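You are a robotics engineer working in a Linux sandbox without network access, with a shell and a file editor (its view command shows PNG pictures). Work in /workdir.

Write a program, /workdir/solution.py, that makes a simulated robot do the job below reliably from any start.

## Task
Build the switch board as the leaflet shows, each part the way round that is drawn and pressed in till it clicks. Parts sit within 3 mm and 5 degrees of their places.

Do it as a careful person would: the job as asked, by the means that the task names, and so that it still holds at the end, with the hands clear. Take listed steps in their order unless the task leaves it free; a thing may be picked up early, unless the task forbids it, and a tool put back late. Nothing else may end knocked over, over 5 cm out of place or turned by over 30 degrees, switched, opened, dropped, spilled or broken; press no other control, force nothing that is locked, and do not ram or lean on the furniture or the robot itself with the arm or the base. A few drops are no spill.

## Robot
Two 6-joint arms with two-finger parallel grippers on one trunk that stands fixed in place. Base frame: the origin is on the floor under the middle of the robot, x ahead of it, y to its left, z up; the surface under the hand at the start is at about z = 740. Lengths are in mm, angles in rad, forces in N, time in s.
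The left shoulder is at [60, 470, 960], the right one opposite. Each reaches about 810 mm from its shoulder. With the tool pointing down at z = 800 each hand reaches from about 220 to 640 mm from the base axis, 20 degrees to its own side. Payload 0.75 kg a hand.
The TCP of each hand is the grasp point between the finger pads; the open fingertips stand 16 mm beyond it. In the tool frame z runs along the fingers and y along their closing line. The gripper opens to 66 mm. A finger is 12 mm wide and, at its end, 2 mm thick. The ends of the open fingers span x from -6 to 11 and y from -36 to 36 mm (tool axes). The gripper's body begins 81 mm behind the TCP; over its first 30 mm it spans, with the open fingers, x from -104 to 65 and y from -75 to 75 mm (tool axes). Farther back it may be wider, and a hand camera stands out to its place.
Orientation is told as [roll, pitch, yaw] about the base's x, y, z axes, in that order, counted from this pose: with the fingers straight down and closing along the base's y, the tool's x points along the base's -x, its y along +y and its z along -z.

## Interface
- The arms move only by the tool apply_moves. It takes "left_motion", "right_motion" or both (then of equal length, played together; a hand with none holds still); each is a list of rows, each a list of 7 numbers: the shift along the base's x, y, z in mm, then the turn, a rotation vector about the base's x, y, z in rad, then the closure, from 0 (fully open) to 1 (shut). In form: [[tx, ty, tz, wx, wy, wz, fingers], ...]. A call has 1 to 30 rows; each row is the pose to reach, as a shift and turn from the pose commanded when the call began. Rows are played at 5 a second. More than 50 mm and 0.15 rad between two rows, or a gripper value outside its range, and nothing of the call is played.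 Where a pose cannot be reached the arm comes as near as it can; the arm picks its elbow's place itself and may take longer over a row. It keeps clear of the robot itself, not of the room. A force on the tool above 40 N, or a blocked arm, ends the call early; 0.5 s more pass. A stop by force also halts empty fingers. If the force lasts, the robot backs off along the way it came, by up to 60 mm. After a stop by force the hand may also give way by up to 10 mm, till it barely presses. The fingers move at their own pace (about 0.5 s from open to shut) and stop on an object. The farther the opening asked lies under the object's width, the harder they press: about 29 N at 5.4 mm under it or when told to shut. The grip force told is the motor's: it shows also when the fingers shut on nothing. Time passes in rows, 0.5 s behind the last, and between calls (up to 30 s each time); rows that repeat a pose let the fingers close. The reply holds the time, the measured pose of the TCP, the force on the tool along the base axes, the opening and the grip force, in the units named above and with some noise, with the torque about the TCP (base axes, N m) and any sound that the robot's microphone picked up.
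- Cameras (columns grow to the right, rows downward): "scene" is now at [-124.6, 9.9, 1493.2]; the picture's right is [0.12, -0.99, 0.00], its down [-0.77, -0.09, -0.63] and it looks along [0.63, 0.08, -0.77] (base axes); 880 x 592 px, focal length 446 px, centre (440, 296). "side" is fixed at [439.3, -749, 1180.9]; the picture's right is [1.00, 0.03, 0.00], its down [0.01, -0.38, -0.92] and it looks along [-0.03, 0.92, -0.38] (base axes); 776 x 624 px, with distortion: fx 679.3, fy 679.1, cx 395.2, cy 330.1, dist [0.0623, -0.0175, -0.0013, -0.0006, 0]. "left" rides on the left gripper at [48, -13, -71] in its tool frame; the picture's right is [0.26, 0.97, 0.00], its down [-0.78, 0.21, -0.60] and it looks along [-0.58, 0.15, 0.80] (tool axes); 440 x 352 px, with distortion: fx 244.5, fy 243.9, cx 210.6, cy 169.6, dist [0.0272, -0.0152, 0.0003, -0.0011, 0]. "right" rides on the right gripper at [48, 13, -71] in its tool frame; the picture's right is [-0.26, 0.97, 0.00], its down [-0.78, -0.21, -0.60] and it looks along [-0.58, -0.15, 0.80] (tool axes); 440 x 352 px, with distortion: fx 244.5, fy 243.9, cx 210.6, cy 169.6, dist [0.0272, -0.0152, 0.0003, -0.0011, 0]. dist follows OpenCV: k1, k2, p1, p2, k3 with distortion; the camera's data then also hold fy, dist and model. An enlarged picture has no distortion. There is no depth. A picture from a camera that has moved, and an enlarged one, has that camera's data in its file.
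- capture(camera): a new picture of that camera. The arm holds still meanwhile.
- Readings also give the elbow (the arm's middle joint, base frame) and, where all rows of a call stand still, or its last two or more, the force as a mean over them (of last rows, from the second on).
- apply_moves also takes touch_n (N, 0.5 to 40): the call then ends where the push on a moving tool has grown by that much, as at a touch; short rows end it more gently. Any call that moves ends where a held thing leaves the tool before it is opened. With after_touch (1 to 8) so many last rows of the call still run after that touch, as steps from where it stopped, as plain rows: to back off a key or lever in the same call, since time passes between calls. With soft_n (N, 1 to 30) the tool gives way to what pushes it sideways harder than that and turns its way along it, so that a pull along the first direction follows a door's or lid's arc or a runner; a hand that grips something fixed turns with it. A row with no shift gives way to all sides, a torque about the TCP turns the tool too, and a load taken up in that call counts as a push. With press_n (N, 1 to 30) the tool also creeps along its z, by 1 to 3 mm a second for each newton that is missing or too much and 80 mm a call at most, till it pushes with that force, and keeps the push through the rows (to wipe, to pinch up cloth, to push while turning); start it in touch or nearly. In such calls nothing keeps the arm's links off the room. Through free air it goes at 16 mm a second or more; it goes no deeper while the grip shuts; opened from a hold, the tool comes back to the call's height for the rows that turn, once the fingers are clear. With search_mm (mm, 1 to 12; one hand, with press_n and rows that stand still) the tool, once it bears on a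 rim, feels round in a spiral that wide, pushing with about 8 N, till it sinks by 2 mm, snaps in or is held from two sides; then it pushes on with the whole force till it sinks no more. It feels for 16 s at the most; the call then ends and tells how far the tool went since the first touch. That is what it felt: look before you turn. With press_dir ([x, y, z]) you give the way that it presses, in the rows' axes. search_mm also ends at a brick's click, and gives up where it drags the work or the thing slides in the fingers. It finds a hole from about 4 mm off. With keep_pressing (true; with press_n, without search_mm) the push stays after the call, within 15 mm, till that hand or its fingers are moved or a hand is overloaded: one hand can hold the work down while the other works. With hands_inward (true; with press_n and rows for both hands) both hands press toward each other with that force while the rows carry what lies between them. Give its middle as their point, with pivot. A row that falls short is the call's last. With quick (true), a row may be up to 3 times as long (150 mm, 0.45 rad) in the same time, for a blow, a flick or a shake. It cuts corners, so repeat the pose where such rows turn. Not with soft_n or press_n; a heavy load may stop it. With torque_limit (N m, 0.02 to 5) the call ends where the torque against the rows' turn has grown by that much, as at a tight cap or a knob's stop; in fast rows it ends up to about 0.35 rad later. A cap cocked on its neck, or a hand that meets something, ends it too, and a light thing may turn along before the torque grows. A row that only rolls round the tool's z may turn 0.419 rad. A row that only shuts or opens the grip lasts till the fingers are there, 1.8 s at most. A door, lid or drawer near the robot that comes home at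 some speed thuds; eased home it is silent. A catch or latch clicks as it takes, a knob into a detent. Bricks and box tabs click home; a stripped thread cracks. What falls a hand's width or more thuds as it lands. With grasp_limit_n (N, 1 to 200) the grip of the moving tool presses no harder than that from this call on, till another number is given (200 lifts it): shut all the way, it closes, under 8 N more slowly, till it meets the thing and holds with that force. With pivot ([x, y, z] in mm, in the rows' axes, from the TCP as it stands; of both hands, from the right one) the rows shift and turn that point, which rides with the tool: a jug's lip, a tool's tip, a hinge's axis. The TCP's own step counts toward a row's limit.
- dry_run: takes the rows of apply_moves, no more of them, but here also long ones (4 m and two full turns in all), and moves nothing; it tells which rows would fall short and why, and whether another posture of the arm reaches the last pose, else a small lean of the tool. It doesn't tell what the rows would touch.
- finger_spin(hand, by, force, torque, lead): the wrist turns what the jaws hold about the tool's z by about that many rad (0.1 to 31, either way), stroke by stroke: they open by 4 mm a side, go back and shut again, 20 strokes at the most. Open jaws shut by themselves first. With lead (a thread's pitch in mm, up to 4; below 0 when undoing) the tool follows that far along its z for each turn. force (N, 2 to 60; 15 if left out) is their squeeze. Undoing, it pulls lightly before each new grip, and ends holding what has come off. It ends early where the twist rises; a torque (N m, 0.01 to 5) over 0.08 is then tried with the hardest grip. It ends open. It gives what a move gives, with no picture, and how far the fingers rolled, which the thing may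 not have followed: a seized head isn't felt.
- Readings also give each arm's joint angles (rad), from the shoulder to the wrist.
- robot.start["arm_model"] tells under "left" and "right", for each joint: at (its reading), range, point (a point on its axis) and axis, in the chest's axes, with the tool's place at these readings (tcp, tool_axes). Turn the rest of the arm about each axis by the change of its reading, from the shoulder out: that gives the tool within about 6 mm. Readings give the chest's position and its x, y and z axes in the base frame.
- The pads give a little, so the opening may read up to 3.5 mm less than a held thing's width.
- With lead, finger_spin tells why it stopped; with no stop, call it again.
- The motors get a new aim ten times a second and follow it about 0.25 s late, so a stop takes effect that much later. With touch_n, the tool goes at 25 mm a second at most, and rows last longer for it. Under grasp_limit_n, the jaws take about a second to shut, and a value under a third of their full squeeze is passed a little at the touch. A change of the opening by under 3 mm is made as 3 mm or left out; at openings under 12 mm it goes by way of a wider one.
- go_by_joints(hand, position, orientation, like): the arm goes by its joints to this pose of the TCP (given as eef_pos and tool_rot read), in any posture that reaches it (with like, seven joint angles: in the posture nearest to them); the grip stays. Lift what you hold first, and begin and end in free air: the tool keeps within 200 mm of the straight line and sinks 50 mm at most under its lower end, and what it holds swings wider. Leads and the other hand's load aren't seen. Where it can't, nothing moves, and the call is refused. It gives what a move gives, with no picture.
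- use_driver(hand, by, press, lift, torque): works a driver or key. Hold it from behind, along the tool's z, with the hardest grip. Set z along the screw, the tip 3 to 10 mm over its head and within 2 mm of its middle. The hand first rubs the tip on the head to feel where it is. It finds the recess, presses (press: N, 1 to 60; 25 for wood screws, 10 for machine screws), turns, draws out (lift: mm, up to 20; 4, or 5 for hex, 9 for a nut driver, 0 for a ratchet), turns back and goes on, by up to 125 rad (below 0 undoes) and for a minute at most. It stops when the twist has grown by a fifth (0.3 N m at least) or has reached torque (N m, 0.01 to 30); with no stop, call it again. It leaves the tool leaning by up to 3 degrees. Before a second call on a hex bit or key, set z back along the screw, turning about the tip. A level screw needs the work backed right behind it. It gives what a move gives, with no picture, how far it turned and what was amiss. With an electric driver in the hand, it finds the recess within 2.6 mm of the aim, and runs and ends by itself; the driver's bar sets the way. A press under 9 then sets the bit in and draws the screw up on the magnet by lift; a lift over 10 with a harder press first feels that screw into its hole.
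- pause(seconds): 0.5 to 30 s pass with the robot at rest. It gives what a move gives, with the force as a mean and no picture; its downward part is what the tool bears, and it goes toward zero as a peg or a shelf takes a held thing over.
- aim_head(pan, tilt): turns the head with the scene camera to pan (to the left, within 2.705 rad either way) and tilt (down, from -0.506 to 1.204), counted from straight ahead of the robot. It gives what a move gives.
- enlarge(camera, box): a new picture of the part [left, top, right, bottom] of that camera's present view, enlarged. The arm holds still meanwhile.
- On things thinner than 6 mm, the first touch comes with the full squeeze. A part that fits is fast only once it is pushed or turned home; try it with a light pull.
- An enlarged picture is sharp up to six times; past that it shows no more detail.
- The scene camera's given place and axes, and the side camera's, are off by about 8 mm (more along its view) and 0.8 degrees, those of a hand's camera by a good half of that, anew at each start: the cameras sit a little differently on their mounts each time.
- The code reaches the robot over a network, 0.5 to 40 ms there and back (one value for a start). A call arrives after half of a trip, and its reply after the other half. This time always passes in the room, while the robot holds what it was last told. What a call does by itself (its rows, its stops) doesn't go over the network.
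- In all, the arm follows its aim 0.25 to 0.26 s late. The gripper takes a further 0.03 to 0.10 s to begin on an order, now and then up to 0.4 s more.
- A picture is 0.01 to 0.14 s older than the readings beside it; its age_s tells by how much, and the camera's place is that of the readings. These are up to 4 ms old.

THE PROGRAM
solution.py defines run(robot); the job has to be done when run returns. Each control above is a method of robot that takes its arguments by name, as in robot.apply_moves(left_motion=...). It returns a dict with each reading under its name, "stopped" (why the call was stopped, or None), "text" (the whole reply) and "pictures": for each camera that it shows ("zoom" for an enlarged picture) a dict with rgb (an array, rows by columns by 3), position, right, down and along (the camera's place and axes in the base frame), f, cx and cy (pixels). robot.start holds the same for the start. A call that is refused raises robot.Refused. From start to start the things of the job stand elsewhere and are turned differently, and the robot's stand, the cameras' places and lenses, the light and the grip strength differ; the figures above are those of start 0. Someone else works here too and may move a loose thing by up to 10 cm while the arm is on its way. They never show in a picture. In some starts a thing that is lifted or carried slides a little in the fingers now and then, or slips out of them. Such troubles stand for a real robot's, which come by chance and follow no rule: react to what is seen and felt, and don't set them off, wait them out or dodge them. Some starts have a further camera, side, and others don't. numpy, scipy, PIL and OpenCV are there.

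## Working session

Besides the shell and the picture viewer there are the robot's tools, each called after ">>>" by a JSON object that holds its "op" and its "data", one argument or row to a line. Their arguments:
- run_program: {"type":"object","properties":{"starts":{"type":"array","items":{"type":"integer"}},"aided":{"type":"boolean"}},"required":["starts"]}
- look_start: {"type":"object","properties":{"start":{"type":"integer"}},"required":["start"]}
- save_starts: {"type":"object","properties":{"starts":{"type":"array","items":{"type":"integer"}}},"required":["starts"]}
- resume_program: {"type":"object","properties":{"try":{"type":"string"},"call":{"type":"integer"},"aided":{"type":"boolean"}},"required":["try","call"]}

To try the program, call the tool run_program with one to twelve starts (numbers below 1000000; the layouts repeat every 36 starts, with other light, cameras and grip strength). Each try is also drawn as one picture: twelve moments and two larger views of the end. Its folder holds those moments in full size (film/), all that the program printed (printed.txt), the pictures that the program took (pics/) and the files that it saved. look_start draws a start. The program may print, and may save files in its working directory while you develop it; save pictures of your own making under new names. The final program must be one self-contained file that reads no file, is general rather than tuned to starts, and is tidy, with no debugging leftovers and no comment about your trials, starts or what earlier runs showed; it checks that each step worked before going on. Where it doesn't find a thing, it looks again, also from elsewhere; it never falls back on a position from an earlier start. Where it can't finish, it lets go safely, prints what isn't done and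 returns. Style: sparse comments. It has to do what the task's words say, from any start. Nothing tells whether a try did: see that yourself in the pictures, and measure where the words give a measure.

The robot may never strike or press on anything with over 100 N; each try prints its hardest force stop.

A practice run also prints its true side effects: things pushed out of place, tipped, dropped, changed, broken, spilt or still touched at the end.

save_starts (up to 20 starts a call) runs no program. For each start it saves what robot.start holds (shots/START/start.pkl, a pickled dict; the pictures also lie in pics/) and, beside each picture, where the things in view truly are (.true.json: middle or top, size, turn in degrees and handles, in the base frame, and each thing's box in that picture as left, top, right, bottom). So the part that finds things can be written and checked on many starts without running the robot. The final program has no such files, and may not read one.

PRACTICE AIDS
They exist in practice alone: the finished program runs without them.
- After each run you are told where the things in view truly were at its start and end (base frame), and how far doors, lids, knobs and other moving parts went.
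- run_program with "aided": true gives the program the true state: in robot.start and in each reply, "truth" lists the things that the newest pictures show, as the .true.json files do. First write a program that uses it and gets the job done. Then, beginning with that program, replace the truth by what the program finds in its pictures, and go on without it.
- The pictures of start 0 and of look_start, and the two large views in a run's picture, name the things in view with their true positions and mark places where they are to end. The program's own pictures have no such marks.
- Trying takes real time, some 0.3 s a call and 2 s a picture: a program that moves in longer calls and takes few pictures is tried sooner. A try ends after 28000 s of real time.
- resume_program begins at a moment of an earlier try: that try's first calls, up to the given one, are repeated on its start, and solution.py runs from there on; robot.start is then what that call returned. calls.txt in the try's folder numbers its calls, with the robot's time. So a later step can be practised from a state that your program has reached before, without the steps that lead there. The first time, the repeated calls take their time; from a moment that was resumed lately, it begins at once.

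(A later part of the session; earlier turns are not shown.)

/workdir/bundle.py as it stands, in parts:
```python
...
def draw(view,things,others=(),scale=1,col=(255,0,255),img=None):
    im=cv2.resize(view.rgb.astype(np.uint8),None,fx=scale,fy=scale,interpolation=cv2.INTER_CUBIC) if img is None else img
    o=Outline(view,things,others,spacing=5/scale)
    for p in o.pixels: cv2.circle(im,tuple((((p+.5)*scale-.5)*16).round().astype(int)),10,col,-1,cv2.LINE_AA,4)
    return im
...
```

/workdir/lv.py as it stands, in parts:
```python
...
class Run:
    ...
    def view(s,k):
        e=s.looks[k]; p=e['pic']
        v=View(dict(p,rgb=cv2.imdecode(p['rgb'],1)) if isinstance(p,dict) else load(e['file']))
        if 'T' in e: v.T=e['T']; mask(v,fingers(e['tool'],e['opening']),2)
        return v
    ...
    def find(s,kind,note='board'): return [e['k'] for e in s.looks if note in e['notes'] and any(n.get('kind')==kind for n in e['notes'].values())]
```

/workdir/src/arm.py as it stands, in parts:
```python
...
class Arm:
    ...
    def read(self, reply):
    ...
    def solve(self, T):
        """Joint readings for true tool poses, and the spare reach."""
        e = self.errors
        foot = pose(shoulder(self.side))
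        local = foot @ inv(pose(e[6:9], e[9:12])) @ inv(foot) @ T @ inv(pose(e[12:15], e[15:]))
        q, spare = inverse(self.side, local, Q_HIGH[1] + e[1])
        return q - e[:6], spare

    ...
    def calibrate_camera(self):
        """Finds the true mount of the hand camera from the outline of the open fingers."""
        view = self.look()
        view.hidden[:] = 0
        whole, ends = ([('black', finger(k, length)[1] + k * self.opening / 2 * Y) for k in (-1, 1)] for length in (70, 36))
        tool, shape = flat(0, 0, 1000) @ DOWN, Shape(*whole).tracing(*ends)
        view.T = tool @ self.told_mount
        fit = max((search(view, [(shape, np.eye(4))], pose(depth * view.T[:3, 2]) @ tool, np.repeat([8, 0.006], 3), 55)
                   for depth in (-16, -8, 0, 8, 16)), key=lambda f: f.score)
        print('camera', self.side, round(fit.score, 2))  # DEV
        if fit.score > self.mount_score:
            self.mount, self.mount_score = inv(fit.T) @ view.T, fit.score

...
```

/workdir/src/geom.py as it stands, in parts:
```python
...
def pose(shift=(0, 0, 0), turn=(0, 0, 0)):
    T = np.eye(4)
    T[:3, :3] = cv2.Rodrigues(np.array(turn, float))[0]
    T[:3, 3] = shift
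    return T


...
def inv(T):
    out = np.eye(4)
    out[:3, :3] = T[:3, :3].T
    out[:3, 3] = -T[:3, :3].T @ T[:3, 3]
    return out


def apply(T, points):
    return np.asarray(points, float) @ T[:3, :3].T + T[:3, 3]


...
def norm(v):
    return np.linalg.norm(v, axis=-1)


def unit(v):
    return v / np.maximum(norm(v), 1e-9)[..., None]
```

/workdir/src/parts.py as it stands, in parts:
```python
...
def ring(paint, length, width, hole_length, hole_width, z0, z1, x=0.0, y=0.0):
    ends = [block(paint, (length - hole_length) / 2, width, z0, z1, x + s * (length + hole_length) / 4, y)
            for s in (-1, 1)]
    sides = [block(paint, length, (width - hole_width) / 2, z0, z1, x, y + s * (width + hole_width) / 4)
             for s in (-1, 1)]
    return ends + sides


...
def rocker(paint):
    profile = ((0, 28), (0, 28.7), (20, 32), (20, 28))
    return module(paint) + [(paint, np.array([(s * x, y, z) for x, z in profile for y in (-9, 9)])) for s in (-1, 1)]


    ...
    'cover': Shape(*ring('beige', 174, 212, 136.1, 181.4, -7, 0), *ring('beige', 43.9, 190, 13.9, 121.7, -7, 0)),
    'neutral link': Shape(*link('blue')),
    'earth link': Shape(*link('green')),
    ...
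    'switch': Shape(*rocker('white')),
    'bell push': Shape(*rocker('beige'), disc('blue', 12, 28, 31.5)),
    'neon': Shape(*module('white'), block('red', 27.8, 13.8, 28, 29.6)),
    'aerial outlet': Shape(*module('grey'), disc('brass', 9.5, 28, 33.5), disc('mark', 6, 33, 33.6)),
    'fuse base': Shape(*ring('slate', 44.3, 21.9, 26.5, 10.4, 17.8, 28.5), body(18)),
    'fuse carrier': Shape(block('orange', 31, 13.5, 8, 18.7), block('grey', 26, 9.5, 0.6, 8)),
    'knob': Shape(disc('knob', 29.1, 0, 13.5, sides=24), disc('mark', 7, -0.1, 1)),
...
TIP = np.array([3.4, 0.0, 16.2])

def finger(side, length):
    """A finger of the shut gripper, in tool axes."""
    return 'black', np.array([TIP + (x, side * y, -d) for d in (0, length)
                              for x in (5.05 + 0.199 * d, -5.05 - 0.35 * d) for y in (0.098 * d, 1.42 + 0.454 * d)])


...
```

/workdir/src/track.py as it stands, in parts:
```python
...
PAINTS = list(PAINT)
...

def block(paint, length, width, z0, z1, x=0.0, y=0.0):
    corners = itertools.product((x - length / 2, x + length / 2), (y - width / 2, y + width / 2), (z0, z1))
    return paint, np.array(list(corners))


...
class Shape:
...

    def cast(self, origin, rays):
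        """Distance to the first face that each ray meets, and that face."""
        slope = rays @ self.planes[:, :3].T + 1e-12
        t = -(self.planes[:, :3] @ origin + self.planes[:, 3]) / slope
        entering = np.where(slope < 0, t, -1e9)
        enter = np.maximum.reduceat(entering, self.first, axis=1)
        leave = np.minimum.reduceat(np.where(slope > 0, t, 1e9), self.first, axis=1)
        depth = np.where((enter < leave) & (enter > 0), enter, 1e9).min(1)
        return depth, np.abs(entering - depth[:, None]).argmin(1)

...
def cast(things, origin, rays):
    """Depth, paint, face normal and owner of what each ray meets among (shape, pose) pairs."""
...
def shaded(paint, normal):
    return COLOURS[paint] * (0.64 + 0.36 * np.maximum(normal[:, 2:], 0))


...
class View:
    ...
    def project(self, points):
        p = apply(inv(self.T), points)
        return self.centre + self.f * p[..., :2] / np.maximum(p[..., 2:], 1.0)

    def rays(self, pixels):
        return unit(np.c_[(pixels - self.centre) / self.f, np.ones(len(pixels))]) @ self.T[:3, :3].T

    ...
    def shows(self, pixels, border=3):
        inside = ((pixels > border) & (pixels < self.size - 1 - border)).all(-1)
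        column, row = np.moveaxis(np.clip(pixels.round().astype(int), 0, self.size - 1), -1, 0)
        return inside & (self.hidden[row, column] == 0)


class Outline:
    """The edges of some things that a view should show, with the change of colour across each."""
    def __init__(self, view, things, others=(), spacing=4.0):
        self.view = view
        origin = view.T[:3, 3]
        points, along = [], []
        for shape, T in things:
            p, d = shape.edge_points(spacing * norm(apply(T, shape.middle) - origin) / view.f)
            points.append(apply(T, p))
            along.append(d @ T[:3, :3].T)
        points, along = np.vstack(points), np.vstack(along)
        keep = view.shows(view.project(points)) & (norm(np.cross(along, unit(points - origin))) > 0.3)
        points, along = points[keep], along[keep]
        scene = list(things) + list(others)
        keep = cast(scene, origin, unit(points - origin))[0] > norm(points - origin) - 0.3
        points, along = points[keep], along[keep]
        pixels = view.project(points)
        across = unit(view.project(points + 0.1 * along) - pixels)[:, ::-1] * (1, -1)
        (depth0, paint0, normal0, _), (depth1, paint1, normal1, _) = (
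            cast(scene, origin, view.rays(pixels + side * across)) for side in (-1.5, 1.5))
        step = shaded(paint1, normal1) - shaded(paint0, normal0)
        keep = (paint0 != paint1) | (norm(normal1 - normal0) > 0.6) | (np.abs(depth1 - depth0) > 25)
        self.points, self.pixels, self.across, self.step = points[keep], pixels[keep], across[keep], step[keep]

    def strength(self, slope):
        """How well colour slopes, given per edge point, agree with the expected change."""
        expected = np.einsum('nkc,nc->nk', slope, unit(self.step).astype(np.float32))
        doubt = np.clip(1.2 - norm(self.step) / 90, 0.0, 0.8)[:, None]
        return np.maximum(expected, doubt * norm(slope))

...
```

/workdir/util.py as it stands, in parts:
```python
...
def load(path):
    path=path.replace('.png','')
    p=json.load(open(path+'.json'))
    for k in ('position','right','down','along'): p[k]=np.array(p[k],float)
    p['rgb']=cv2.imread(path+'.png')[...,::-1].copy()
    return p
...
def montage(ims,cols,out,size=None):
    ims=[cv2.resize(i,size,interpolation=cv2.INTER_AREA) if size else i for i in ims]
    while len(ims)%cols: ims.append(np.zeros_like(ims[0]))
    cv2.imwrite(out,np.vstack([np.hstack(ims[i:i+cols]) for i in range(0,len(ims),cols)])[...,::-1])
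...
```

View /workdir/tmp/m.png

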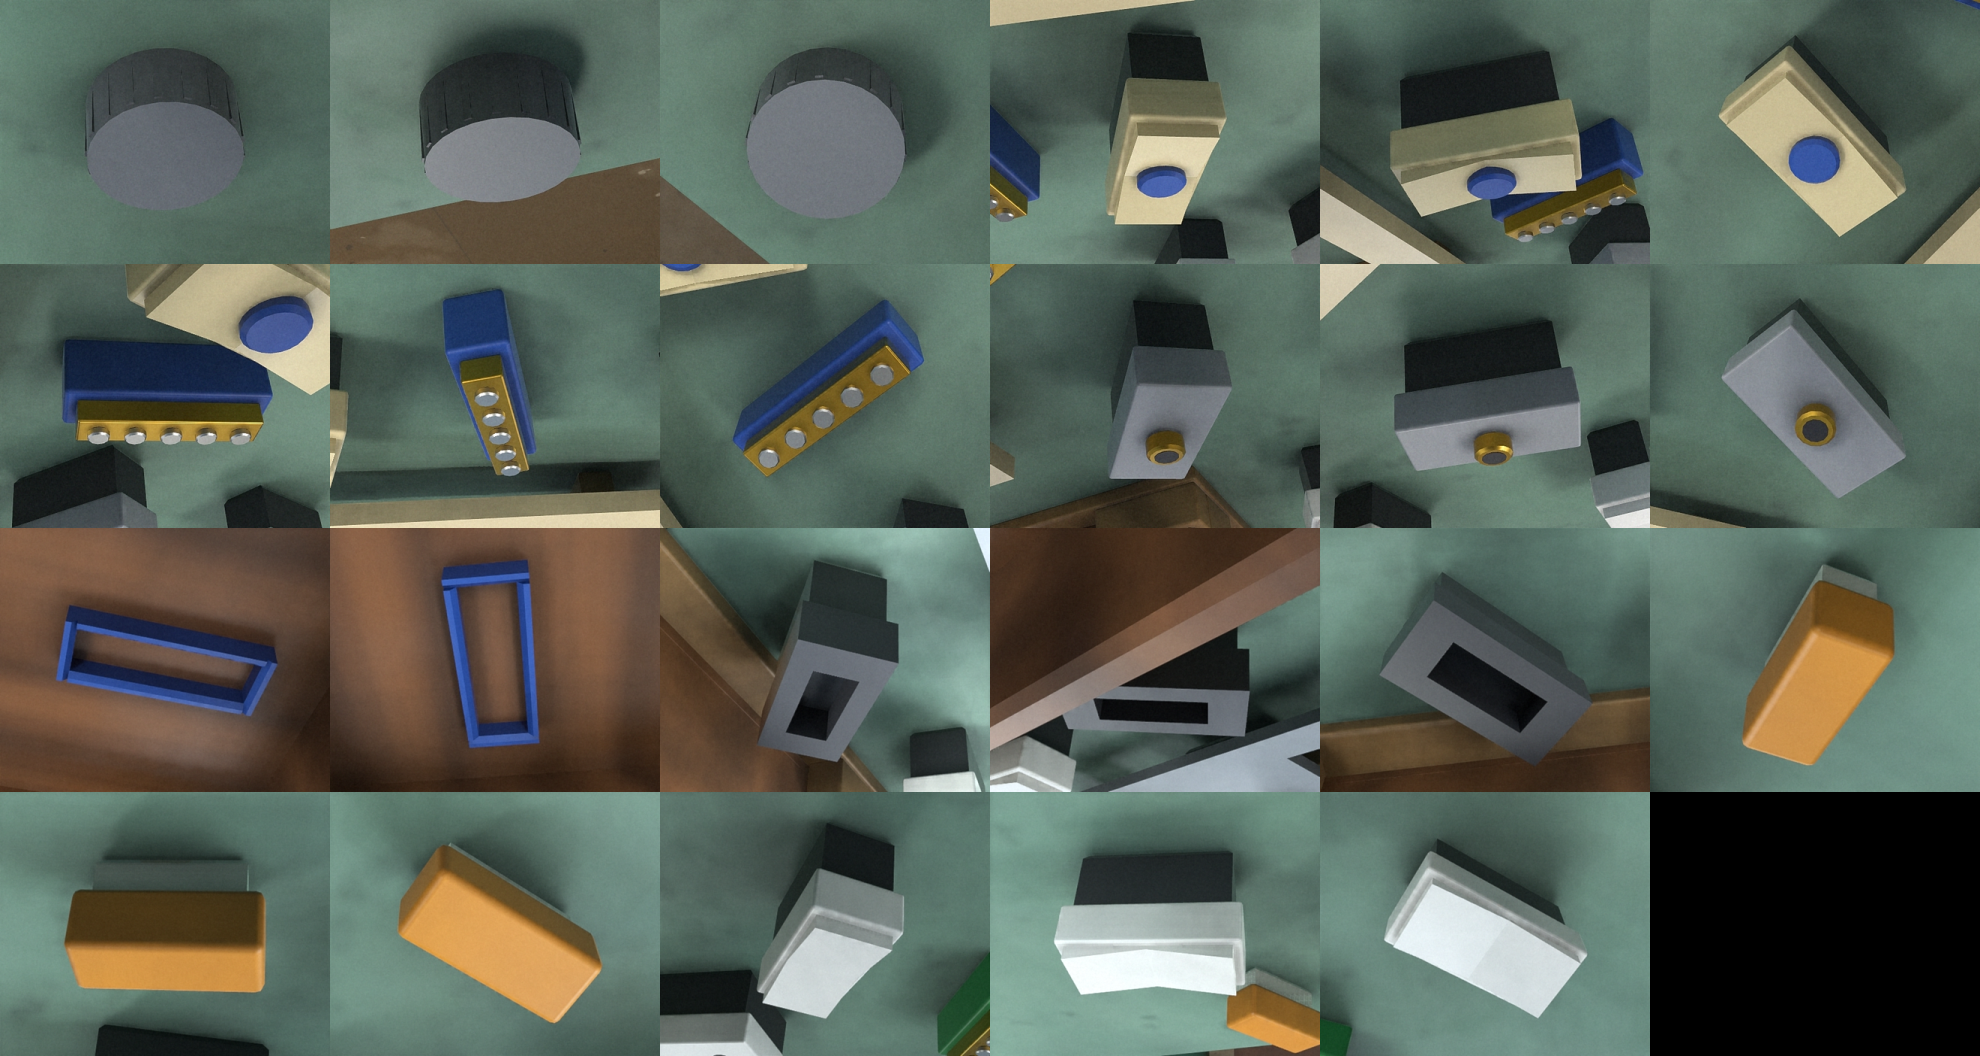

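```bash
cd /workdir && python3 - <<'EOF'
t=open('src/track.py').read()
old=t[t.index('def block('):t.index('    def cast(self')]
new='''Solid = collections.namedtuple('Solid', 'paint corners rounding', defaults=[0.0])


def block(paint, length, width, z0, z1, x=0.0, y=0.0, rounding=0.0):
    corners = itertools.product((x - length / 2, x + length / 2), (y - width / 2, y + width / 2), (z0, z1))
    return Solid(paint, np.array(list(corners)), rounding)


def disc(paint, diameter, z0, z1, x=0.0, y=0.0, sides=12, top=None):
    a = np.arange(sides) * 2 * np.pi / sides
    outward = np.c_[np.cos(a), np.sin(a)] / (1 + np.cos(np.pi / sides))
    rings = [np.c_[(x, y) + d * outward, np.full(sides, z)] for d, z in ((diameter, z0), (top or diameter, z1))]
    return Solid(paint, np.vstack(rings))


class Shape:
    """A rigid thing made of painted convex solids."""

    def __init__(self, *solids):
        planes, paints, first, edges = [], [], [], []
        for paint, corners, rounding in solids:
            hull = ConvexHull(corners)
            faces, face_of = np.unique(hull.equations.round(5) + 0.0, axis=0, return_inverse=True)
            first.append(len(planes))
            planes += list(faces)
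            paints += [PAINTS.index(paint)] * len(faces)
            for i, k in itertools.product(range(len(face_of)), range(3)):
                sides = face_of[[i, hull.neighbors[i, k]]]
                if sides[0] < sides[1]:
                    edges.append([*corners[np.delete(hull.simplices[i], k)], *(rounding * faces[sides, :3])])
        self.planes, self.paints, self.first = np.array(planes), np.array(paints), np.array(first)
        self.edges = np.array(edges)
        self.solids = [solid.corners for solid in solids]
        self.corners = np.vstack(self.solids)
        self.low, self.high = self.corners.min(0), self.corners.max(0)
        self.middle, self.radius = (self.low + self.high) / 2, norm(self.high - self.low) / 2

    def tracing(self, *solids):
        """The same shape, to be fitted by the edges of these solids alone."""
        shape = copy.copy(self)
        shape.edges = Shape(*solids).edges
        return shape

    def edge_points(self, step, eye):
        """Points along the edges, their directions, and the shift to where each edge shows if it is rounded."""
        counts = np.diff(np.r_[0, np.cumsum(norm(self.edges[:, 1] - self.edges[:, 0])) / step].round()).astype(int)
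        which = np.repeat(np.arange(len(counts)), counts)
        share = (np.arange(len(which)) - (np.cumsum(counts) - counts)[which] + 0.5) / counts[which]
        a, b, m, n = self.edges[which].transpose(1, 0, 2)
        points = a + share[:, None] * (b - a)
        facing_m, facing_n = (((eye - points) * normal).sum(1, keepdims=True) for normal in (m, n))
        bulge = np.where(facing_m * facing_n < 0, m * abs(facing_n) + n * abs(facing_m), m + n)
        return points, unit(b - a), norm(m)[:, None] * unit(bulge) - m - n

'''
t=t.replace(old,new).replace("float)\n\n\nSolid","float)\nSolid")
old=t[t.index('        points, along = [], []'):t.index('    def strength(')]
new='''        parts = []
        for shape, T in things:
            eye = apply(inv(T), origin)
            p, d, shift = shape.edge_points(spacing * norm(shape.middle - eye) / view.f, eye)
            parts.append([apply(T, p), d @ T[:3, :3].T, apply(T, p + shift)])
        sharp, along, points = np.concatenate(parts, axis=1)
        keep = view.shows(view.project(sharp)) & (norm(np.cross(along, unit(sharp - origin))) > 0.3)
        scene = list(things) + list(others)
        keep[keep] = cast(scene, origin, unit(sharp[keep] - origin))[0] > norm(sharp[keep] - origin) - 0.3
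        sharp, along, points = sharp[keep], along[keep], points[keep]
        pixels = view.project(sharp)
        across = unit(view.project(sharp + 0.1 * along) - pixels)[:, ::-1] * (1, -1)
        (depth0, paint0, normal0, _), (depth1, paint1, normal1, _) = (
            cast(scene, origin, view.rays(pixels + side * across)) for side in (-1.5, 1.5))
        step = shaded(paint1, normal1) - shaded(paint0, normal0)
        keep = (paint0 != paint1) | (norm(normal1 - normal0) > 0.6) | (np.abs(depth1 - depth0) > 25)
        self.points, self.across, self.step = points[keep], across[keep], step[keep]
        self.pixels = view.project(self.points)

'''
t=t.replace(old,new)
open('src/track.py','w').write(t)
t=open('src/parts.py').read()
t=t.replace("[(paint, np.array([(s * x","[Solid(paint, np.array([(s * x")
t=t.replace('''def finger(side, length):
    """A finger of the shut gripper, in tool axes."""
    return 'black', np.array([TIP + (x, side * y, -d) for d in (0, length)
                              for x in (5.05 + 0.199 * d, -5.05 - 0.35 * d) for y in (0.098 * d, 1.42 + 0.454 * d)])
''','''def finger(side, length, opening=0.0):
    return Solid('black', np.array([TIP + (x, side * (opening / 2 + y), -d) for d in (0, length)
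                                    for x in (5.05 + 0.199 * d, -5.05 - 0.35 * d) for y in (0.098 * d, 1.42 + 0.454 * d)]))
''')
open('src/parts.py','w').write(t)
t=open('src/arm.py').read()
t=t.replace("([('black', finger(k, length)[1] + k * self.opening / 2 * Y) for k in (-1, 1)] for length in (70, 36))","([finger(side, length, self.opening) for side in (-1, 1)] for length in (70, 36))")
open('src/arm.py','w').write(t)
EOF
cat > meas4.py <<'EOF'
from lv import *
np.set_printoptions(precision=2)
def cap(P,paint): return [block(paint,P['L'],P['W'],P['z0'],P['z1'],rounding=P['r']),block('black',P['bl'],P['bw'],P['b0'],P['z0']+.2)]
def rock(P,paint): return cap(P,paint)+[Solid(paint,np.array([(s*x,y,z) for x,z in ((0,27),(0,P['v0']),(P['rl']/2,P['v1']),(P['rl']/2+.6,27)) for y in (-P['rw']/2,P['rw']/2)])) for s in (-1,1)]
C=dict(L=44.3,W=21.9,z0=17.8,z1=28.4,r=1,bl=39.25,bw=18,b0=1)
MODELS={
'switch':(lambda P:rock(P,'white'),dict(C,v0=28.9,v1=32,rl=40,rw=18)),
'bell push':(lambda P:rock(P,'beige')+[disc('blue',P['d'],28,P['h'],sides=16)],dict(C,v0=28.9,v1=32,rl=40,rw=18,d=12,h=31.5)),
'neon':(lambda P:cap(P,'white')+[block('red',P['l'],P['w'],28,P['h'],rounding=P['r2'])],dict(C,l=28,w=14,h=29.6,r2=.3)),
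'aerial outlet':(lambda P:cap(P,'grey')+[disc('brass',P['d'],28,P['h']),disc('mark',P['d2'],33,P['h2'])],dict(C,d=9.5,h=33.2,d2=6,h2=33.8)),
'fuse base':(lambda P:ring('slate',P['L'],P['W'],P['l'],P['w'],P['z0'],P['z1'])+cap(P,'slate')[1:],dict(C,l=26.5,w=10.4)),
'fuse carrier':(lambda P:[block('orange',P['L'],P['W'],P['z0'],P['z1'],rounding=P['r']),block('grey',P['bl'],P['bw'],P['b0'],P['z0']+.2)],dict(L=32,W=14,z0=7.5,z1=19,r=1.5,bl=26,bw=9.5,b0=.8)),
'neutral link':(lambda P:[block('blue',P['W'],P['L'],P['b0'],P['z0'],rounding=P['r']),block('brass',P['w'],P['l'],14,P['z1'],rounding=P['r2'])]+[disc('grey',P['d'],20,P['h'],0,P['p']*k) for k in range(-2,3)],dict(L=50,W=14,b0=0,z0=15,r=1.2,w=9,l=44,z1=21,r2=.5,d=5,h=22.3,p=8.5)),
'knob':(lambda P:[disc('knob',P['d'],P['b0'],P['h'],sides=24,top=P['t'])],dict(d=29.5,t=28.6,b0=0,h=13.5)),
'box':(lambda P:ring('blue',P['W'],P['L'],P['w'],P['l'],P['f'],P['h'],0,45)+[block('wood',160,200,5,P['f'])],dict(W=21.3,L=57.4,w=16.5,l=53,f=9.6,h=16.4)),
}
runs=[Run('015_start0'),Run('015_start9')]
ims=[]
for kind in sys.argv[1:]:
    f,P0=MODELS[kind]; keys=list(P0); V=[]
    for r in runs:
        for e in r.looks:
            if e['tag']==kind and 'T' in e and load(e['file'])['f']>300: v=r.view(e['k']); V.append([v,e['notes']['refit']['T']])
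    x=np.r_[[P0[k] for k in keys],np.zeros(6*len(V))]; x0=x.copy(); sg=np.r_[[.3 if k=='b0' else 1 for k in keys],np.tile([.6,.6,.6,.008,.008,.012],len(V))]*.15
    def state(x): return Shape(*f(dict(zip(keys,x)))),[T@pose(d[:3],d[3:]) for (v,T),d in zip(V,x[len(keys):].reshape(-1,6))]
    for reach in (8,6,4,3,3,2):
        sh,Ts=state(x); obs=[]
        for (v,_),T in zip(V,Ts):
            o=Outline(v,[(sh,T)],spacing=4); off,w=o.find(reach); w=w*np.exp(-.5*(off/(reach*.7))**2); j=w.argmax(1); i=np.arange(len(j)); off,w=off[i,j],w[i,j]
            L=apply(inv(T),o.points); a,b=sh.edges[:,0],sh.edges[:,1]; t=np.clip(((L[:,None]-a)*(b-a)).sum(-1)/((b-a)**2).sum(-1),0,1); e=norm(a+t[...,None]*(b-a)-L[:,None]).argmin(1); t=t[i,e]
            ia=norm(a[e][:,None]-sh.corners).argmin(1); ib=norm(b[e][:,None]-sh.corners).argmin(1); r0=norm(sh.edges[e,2]); shf=(L-(a[e]+t[:,None]*(b-a)[e]))/np.maximum(r0,1e-3)[:,None]
            obs.append((ia,ib,t[:,None],shf,o.pixels+off[:,None]*o.across,o.across,np.sqrt(w)))
        def res(x):
            S=f(dict(zip(keys,x))); Cn=np.vstack([s.corners for s in S]); R=np.concatenate([[s.rounding]*len(s.corners) for s in S])[:,None]
            return np.concatenate([((v.project(apply(T@pose(d[:3],d[3:]),Cn[ia]*(1-t)+Cn[ib]*t+shf*R[ia]))-px)*n).sum(1)*w for (v,T),d,(ia,ib,t,shf,px,n,w) in zip(V,x[len(keys):].reshape(-1,6),obs)]+[(x-x0)/sg*.4])
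        r=res(x); J=np.array([(res(x+1e-4*e)-r)/1e-4 for e in np.eye(len(x))]).T
        for it in range(4):
            r=res(x); W=1/(1+(r/(reach*.3))**2); W[-len(x):]=1; x=x-np.linalg.solve((J.T*W)@J,(J.T*W)@r)
    print(kind,np.median(np.abs(r)).round(2),{k:round(float(v),2) for k,v in zip(keys,x)}); sh,Ts=state(x)
    ims+=[cv2.resize(draw(v,[(sh,T)]),(440,352)) for (v,_),T in list(zip(V,Ts))[-3:-1]]
montage(ims,4,'tmp/m.png')
EOF
export OMP_NUM_THREADS=1; python3 meas4.py switch "bell push" neon "aerial outlet" "fuse base" "fuse carrier" "neutral link" knob box
```

```text
switch 0.22 {'L': 44.42, 'W': 21.79, 'z0': 17.6, 'z1': 28.24, 'r': 0.69, 'bl': 38.9, 'bw': 18.15, 'b0': 0.88, 'v0': 29.48, 'v1': 32.02, 'rl': 39.84, 'rw': 18.04}
bell push 0.15 {'L': 44.34, 'W': 21.69, 'z0': 17.44, 'z1': 28.08, 'r': 0.59, 'bl': 39.03, 'bw': 18.15, 'b0': 1.0, 'v0': 29.35, 'v1': 31.87, 'rl': 39.95, 'rw': 18.03, 'd': 11.95, 'h': 31.44}
neon 0.17 {'L': 44.54, 'W': 21.81, 'z0': 17.37, 'z1': 28.38, 'r': 0.64, 'bl': 39.27, 'bw': 18.27, 'b0': 1.04, 'l': 27.88, 'w': 13.66, 'h': 29.84, 'r2': 0.41}
aerial outlet 0.21 {'L': 44.49, 'W': 21.79, 'z0': 17.41, 'z1': 28.37, 'r': 0.67, 'bl': 39.31, 'bw': 18.26, 'b0': 0.76, 'd': 9.54, 'h': 32.83, 'd2': 5.99, 'h2': 33.67}
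fuse base 0.08 {'L': 44.47, 'W': 21.83, 'z0': 17.37, 'z1': 28.48, 'r': 1.0, 'bl': 39.22, 'bw': 18.2, 'b0': 0.98, 'l': 26.42, 'w': 10.43}
fuse carrier 0.35 {'L': 31.54, 'W': 13.56, 'z0': 7.69, 'z1': 18.85, 'r': 0.48, 'bl': 25.94, 'bw': 9.79, 'b0': 0.64}
neutral link 0.31 {'L': 49.46, 'W': 13.46, 'b0': -0.32, 'z0': 14.5, 'r': 0.09, 'w': 8.61, 'l': 43.42, 'z1': 20.75, 'r2': 0.4, 'd': 4.99, 'h': 22.78, 'p': 8.48}
knob 0.23 {'d': 29.35, 't': 28.63, 'b0': -0.13, 'h': 13.7}
box 0.07 {'W': 21.35, 'L': 57.3, 'w': 15.01, 'l': 51.02, 'f': 9.58, 'h': 16.5}
```

```bash
cd /workdir && ls && wc -l src/*.py && cat mk.sh build.py
```

```text
an1.py
an10.py
an11.py
an12.py
an13.py
an14.py
an15.py
an16.py
an17.py
an18.py
an19.py
an2.py
an20.py
an3.py
an4.py
an5.py
an6.py
an7.py
an8.py
an9.py
brief.py
build.py
bundle.py
fake.py
ins.py
lv.py
meas1.py
meas2.py
meas3.py
meas4.py
mk.sh
mkworld.py
pics
pl1.py
runs
shots
solution.py
src
start0
sv1.py
sv2.py
sv3.py
sv4.py
tmp
util.py
   230 src/arm.py
   184 src/arm_old.py
    70 src/geom.py
   340 src/job.py
    56 src/kin.py
   183 src/parts.py
   155 src/plan.py
   194 src/survey.py
   254 src/track.py
    36 src/w0.py
   169 src/world.py
    39 src/x1.py
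    40 src/x2.py
    54 src/x3.py
    62 src/x4.py
    30 src/x5.py
    18 src/x6.py
    30 src/x7.py
  2144 total
python3 build.py geom track parts kin arm survey world plan job
import sys,re
out=''
for n in sys.argv[1:]:
    t=open(f'/workdir/src/{n}.py').read()
    t=re.sub(r'^from \w+ import \*\n','',t,flags=re.M)
    out+=t.strip('\n')+'\n\n\n'
open('/workdir/solution.py','w').write(out.rstrip('\n')+'\n')
```

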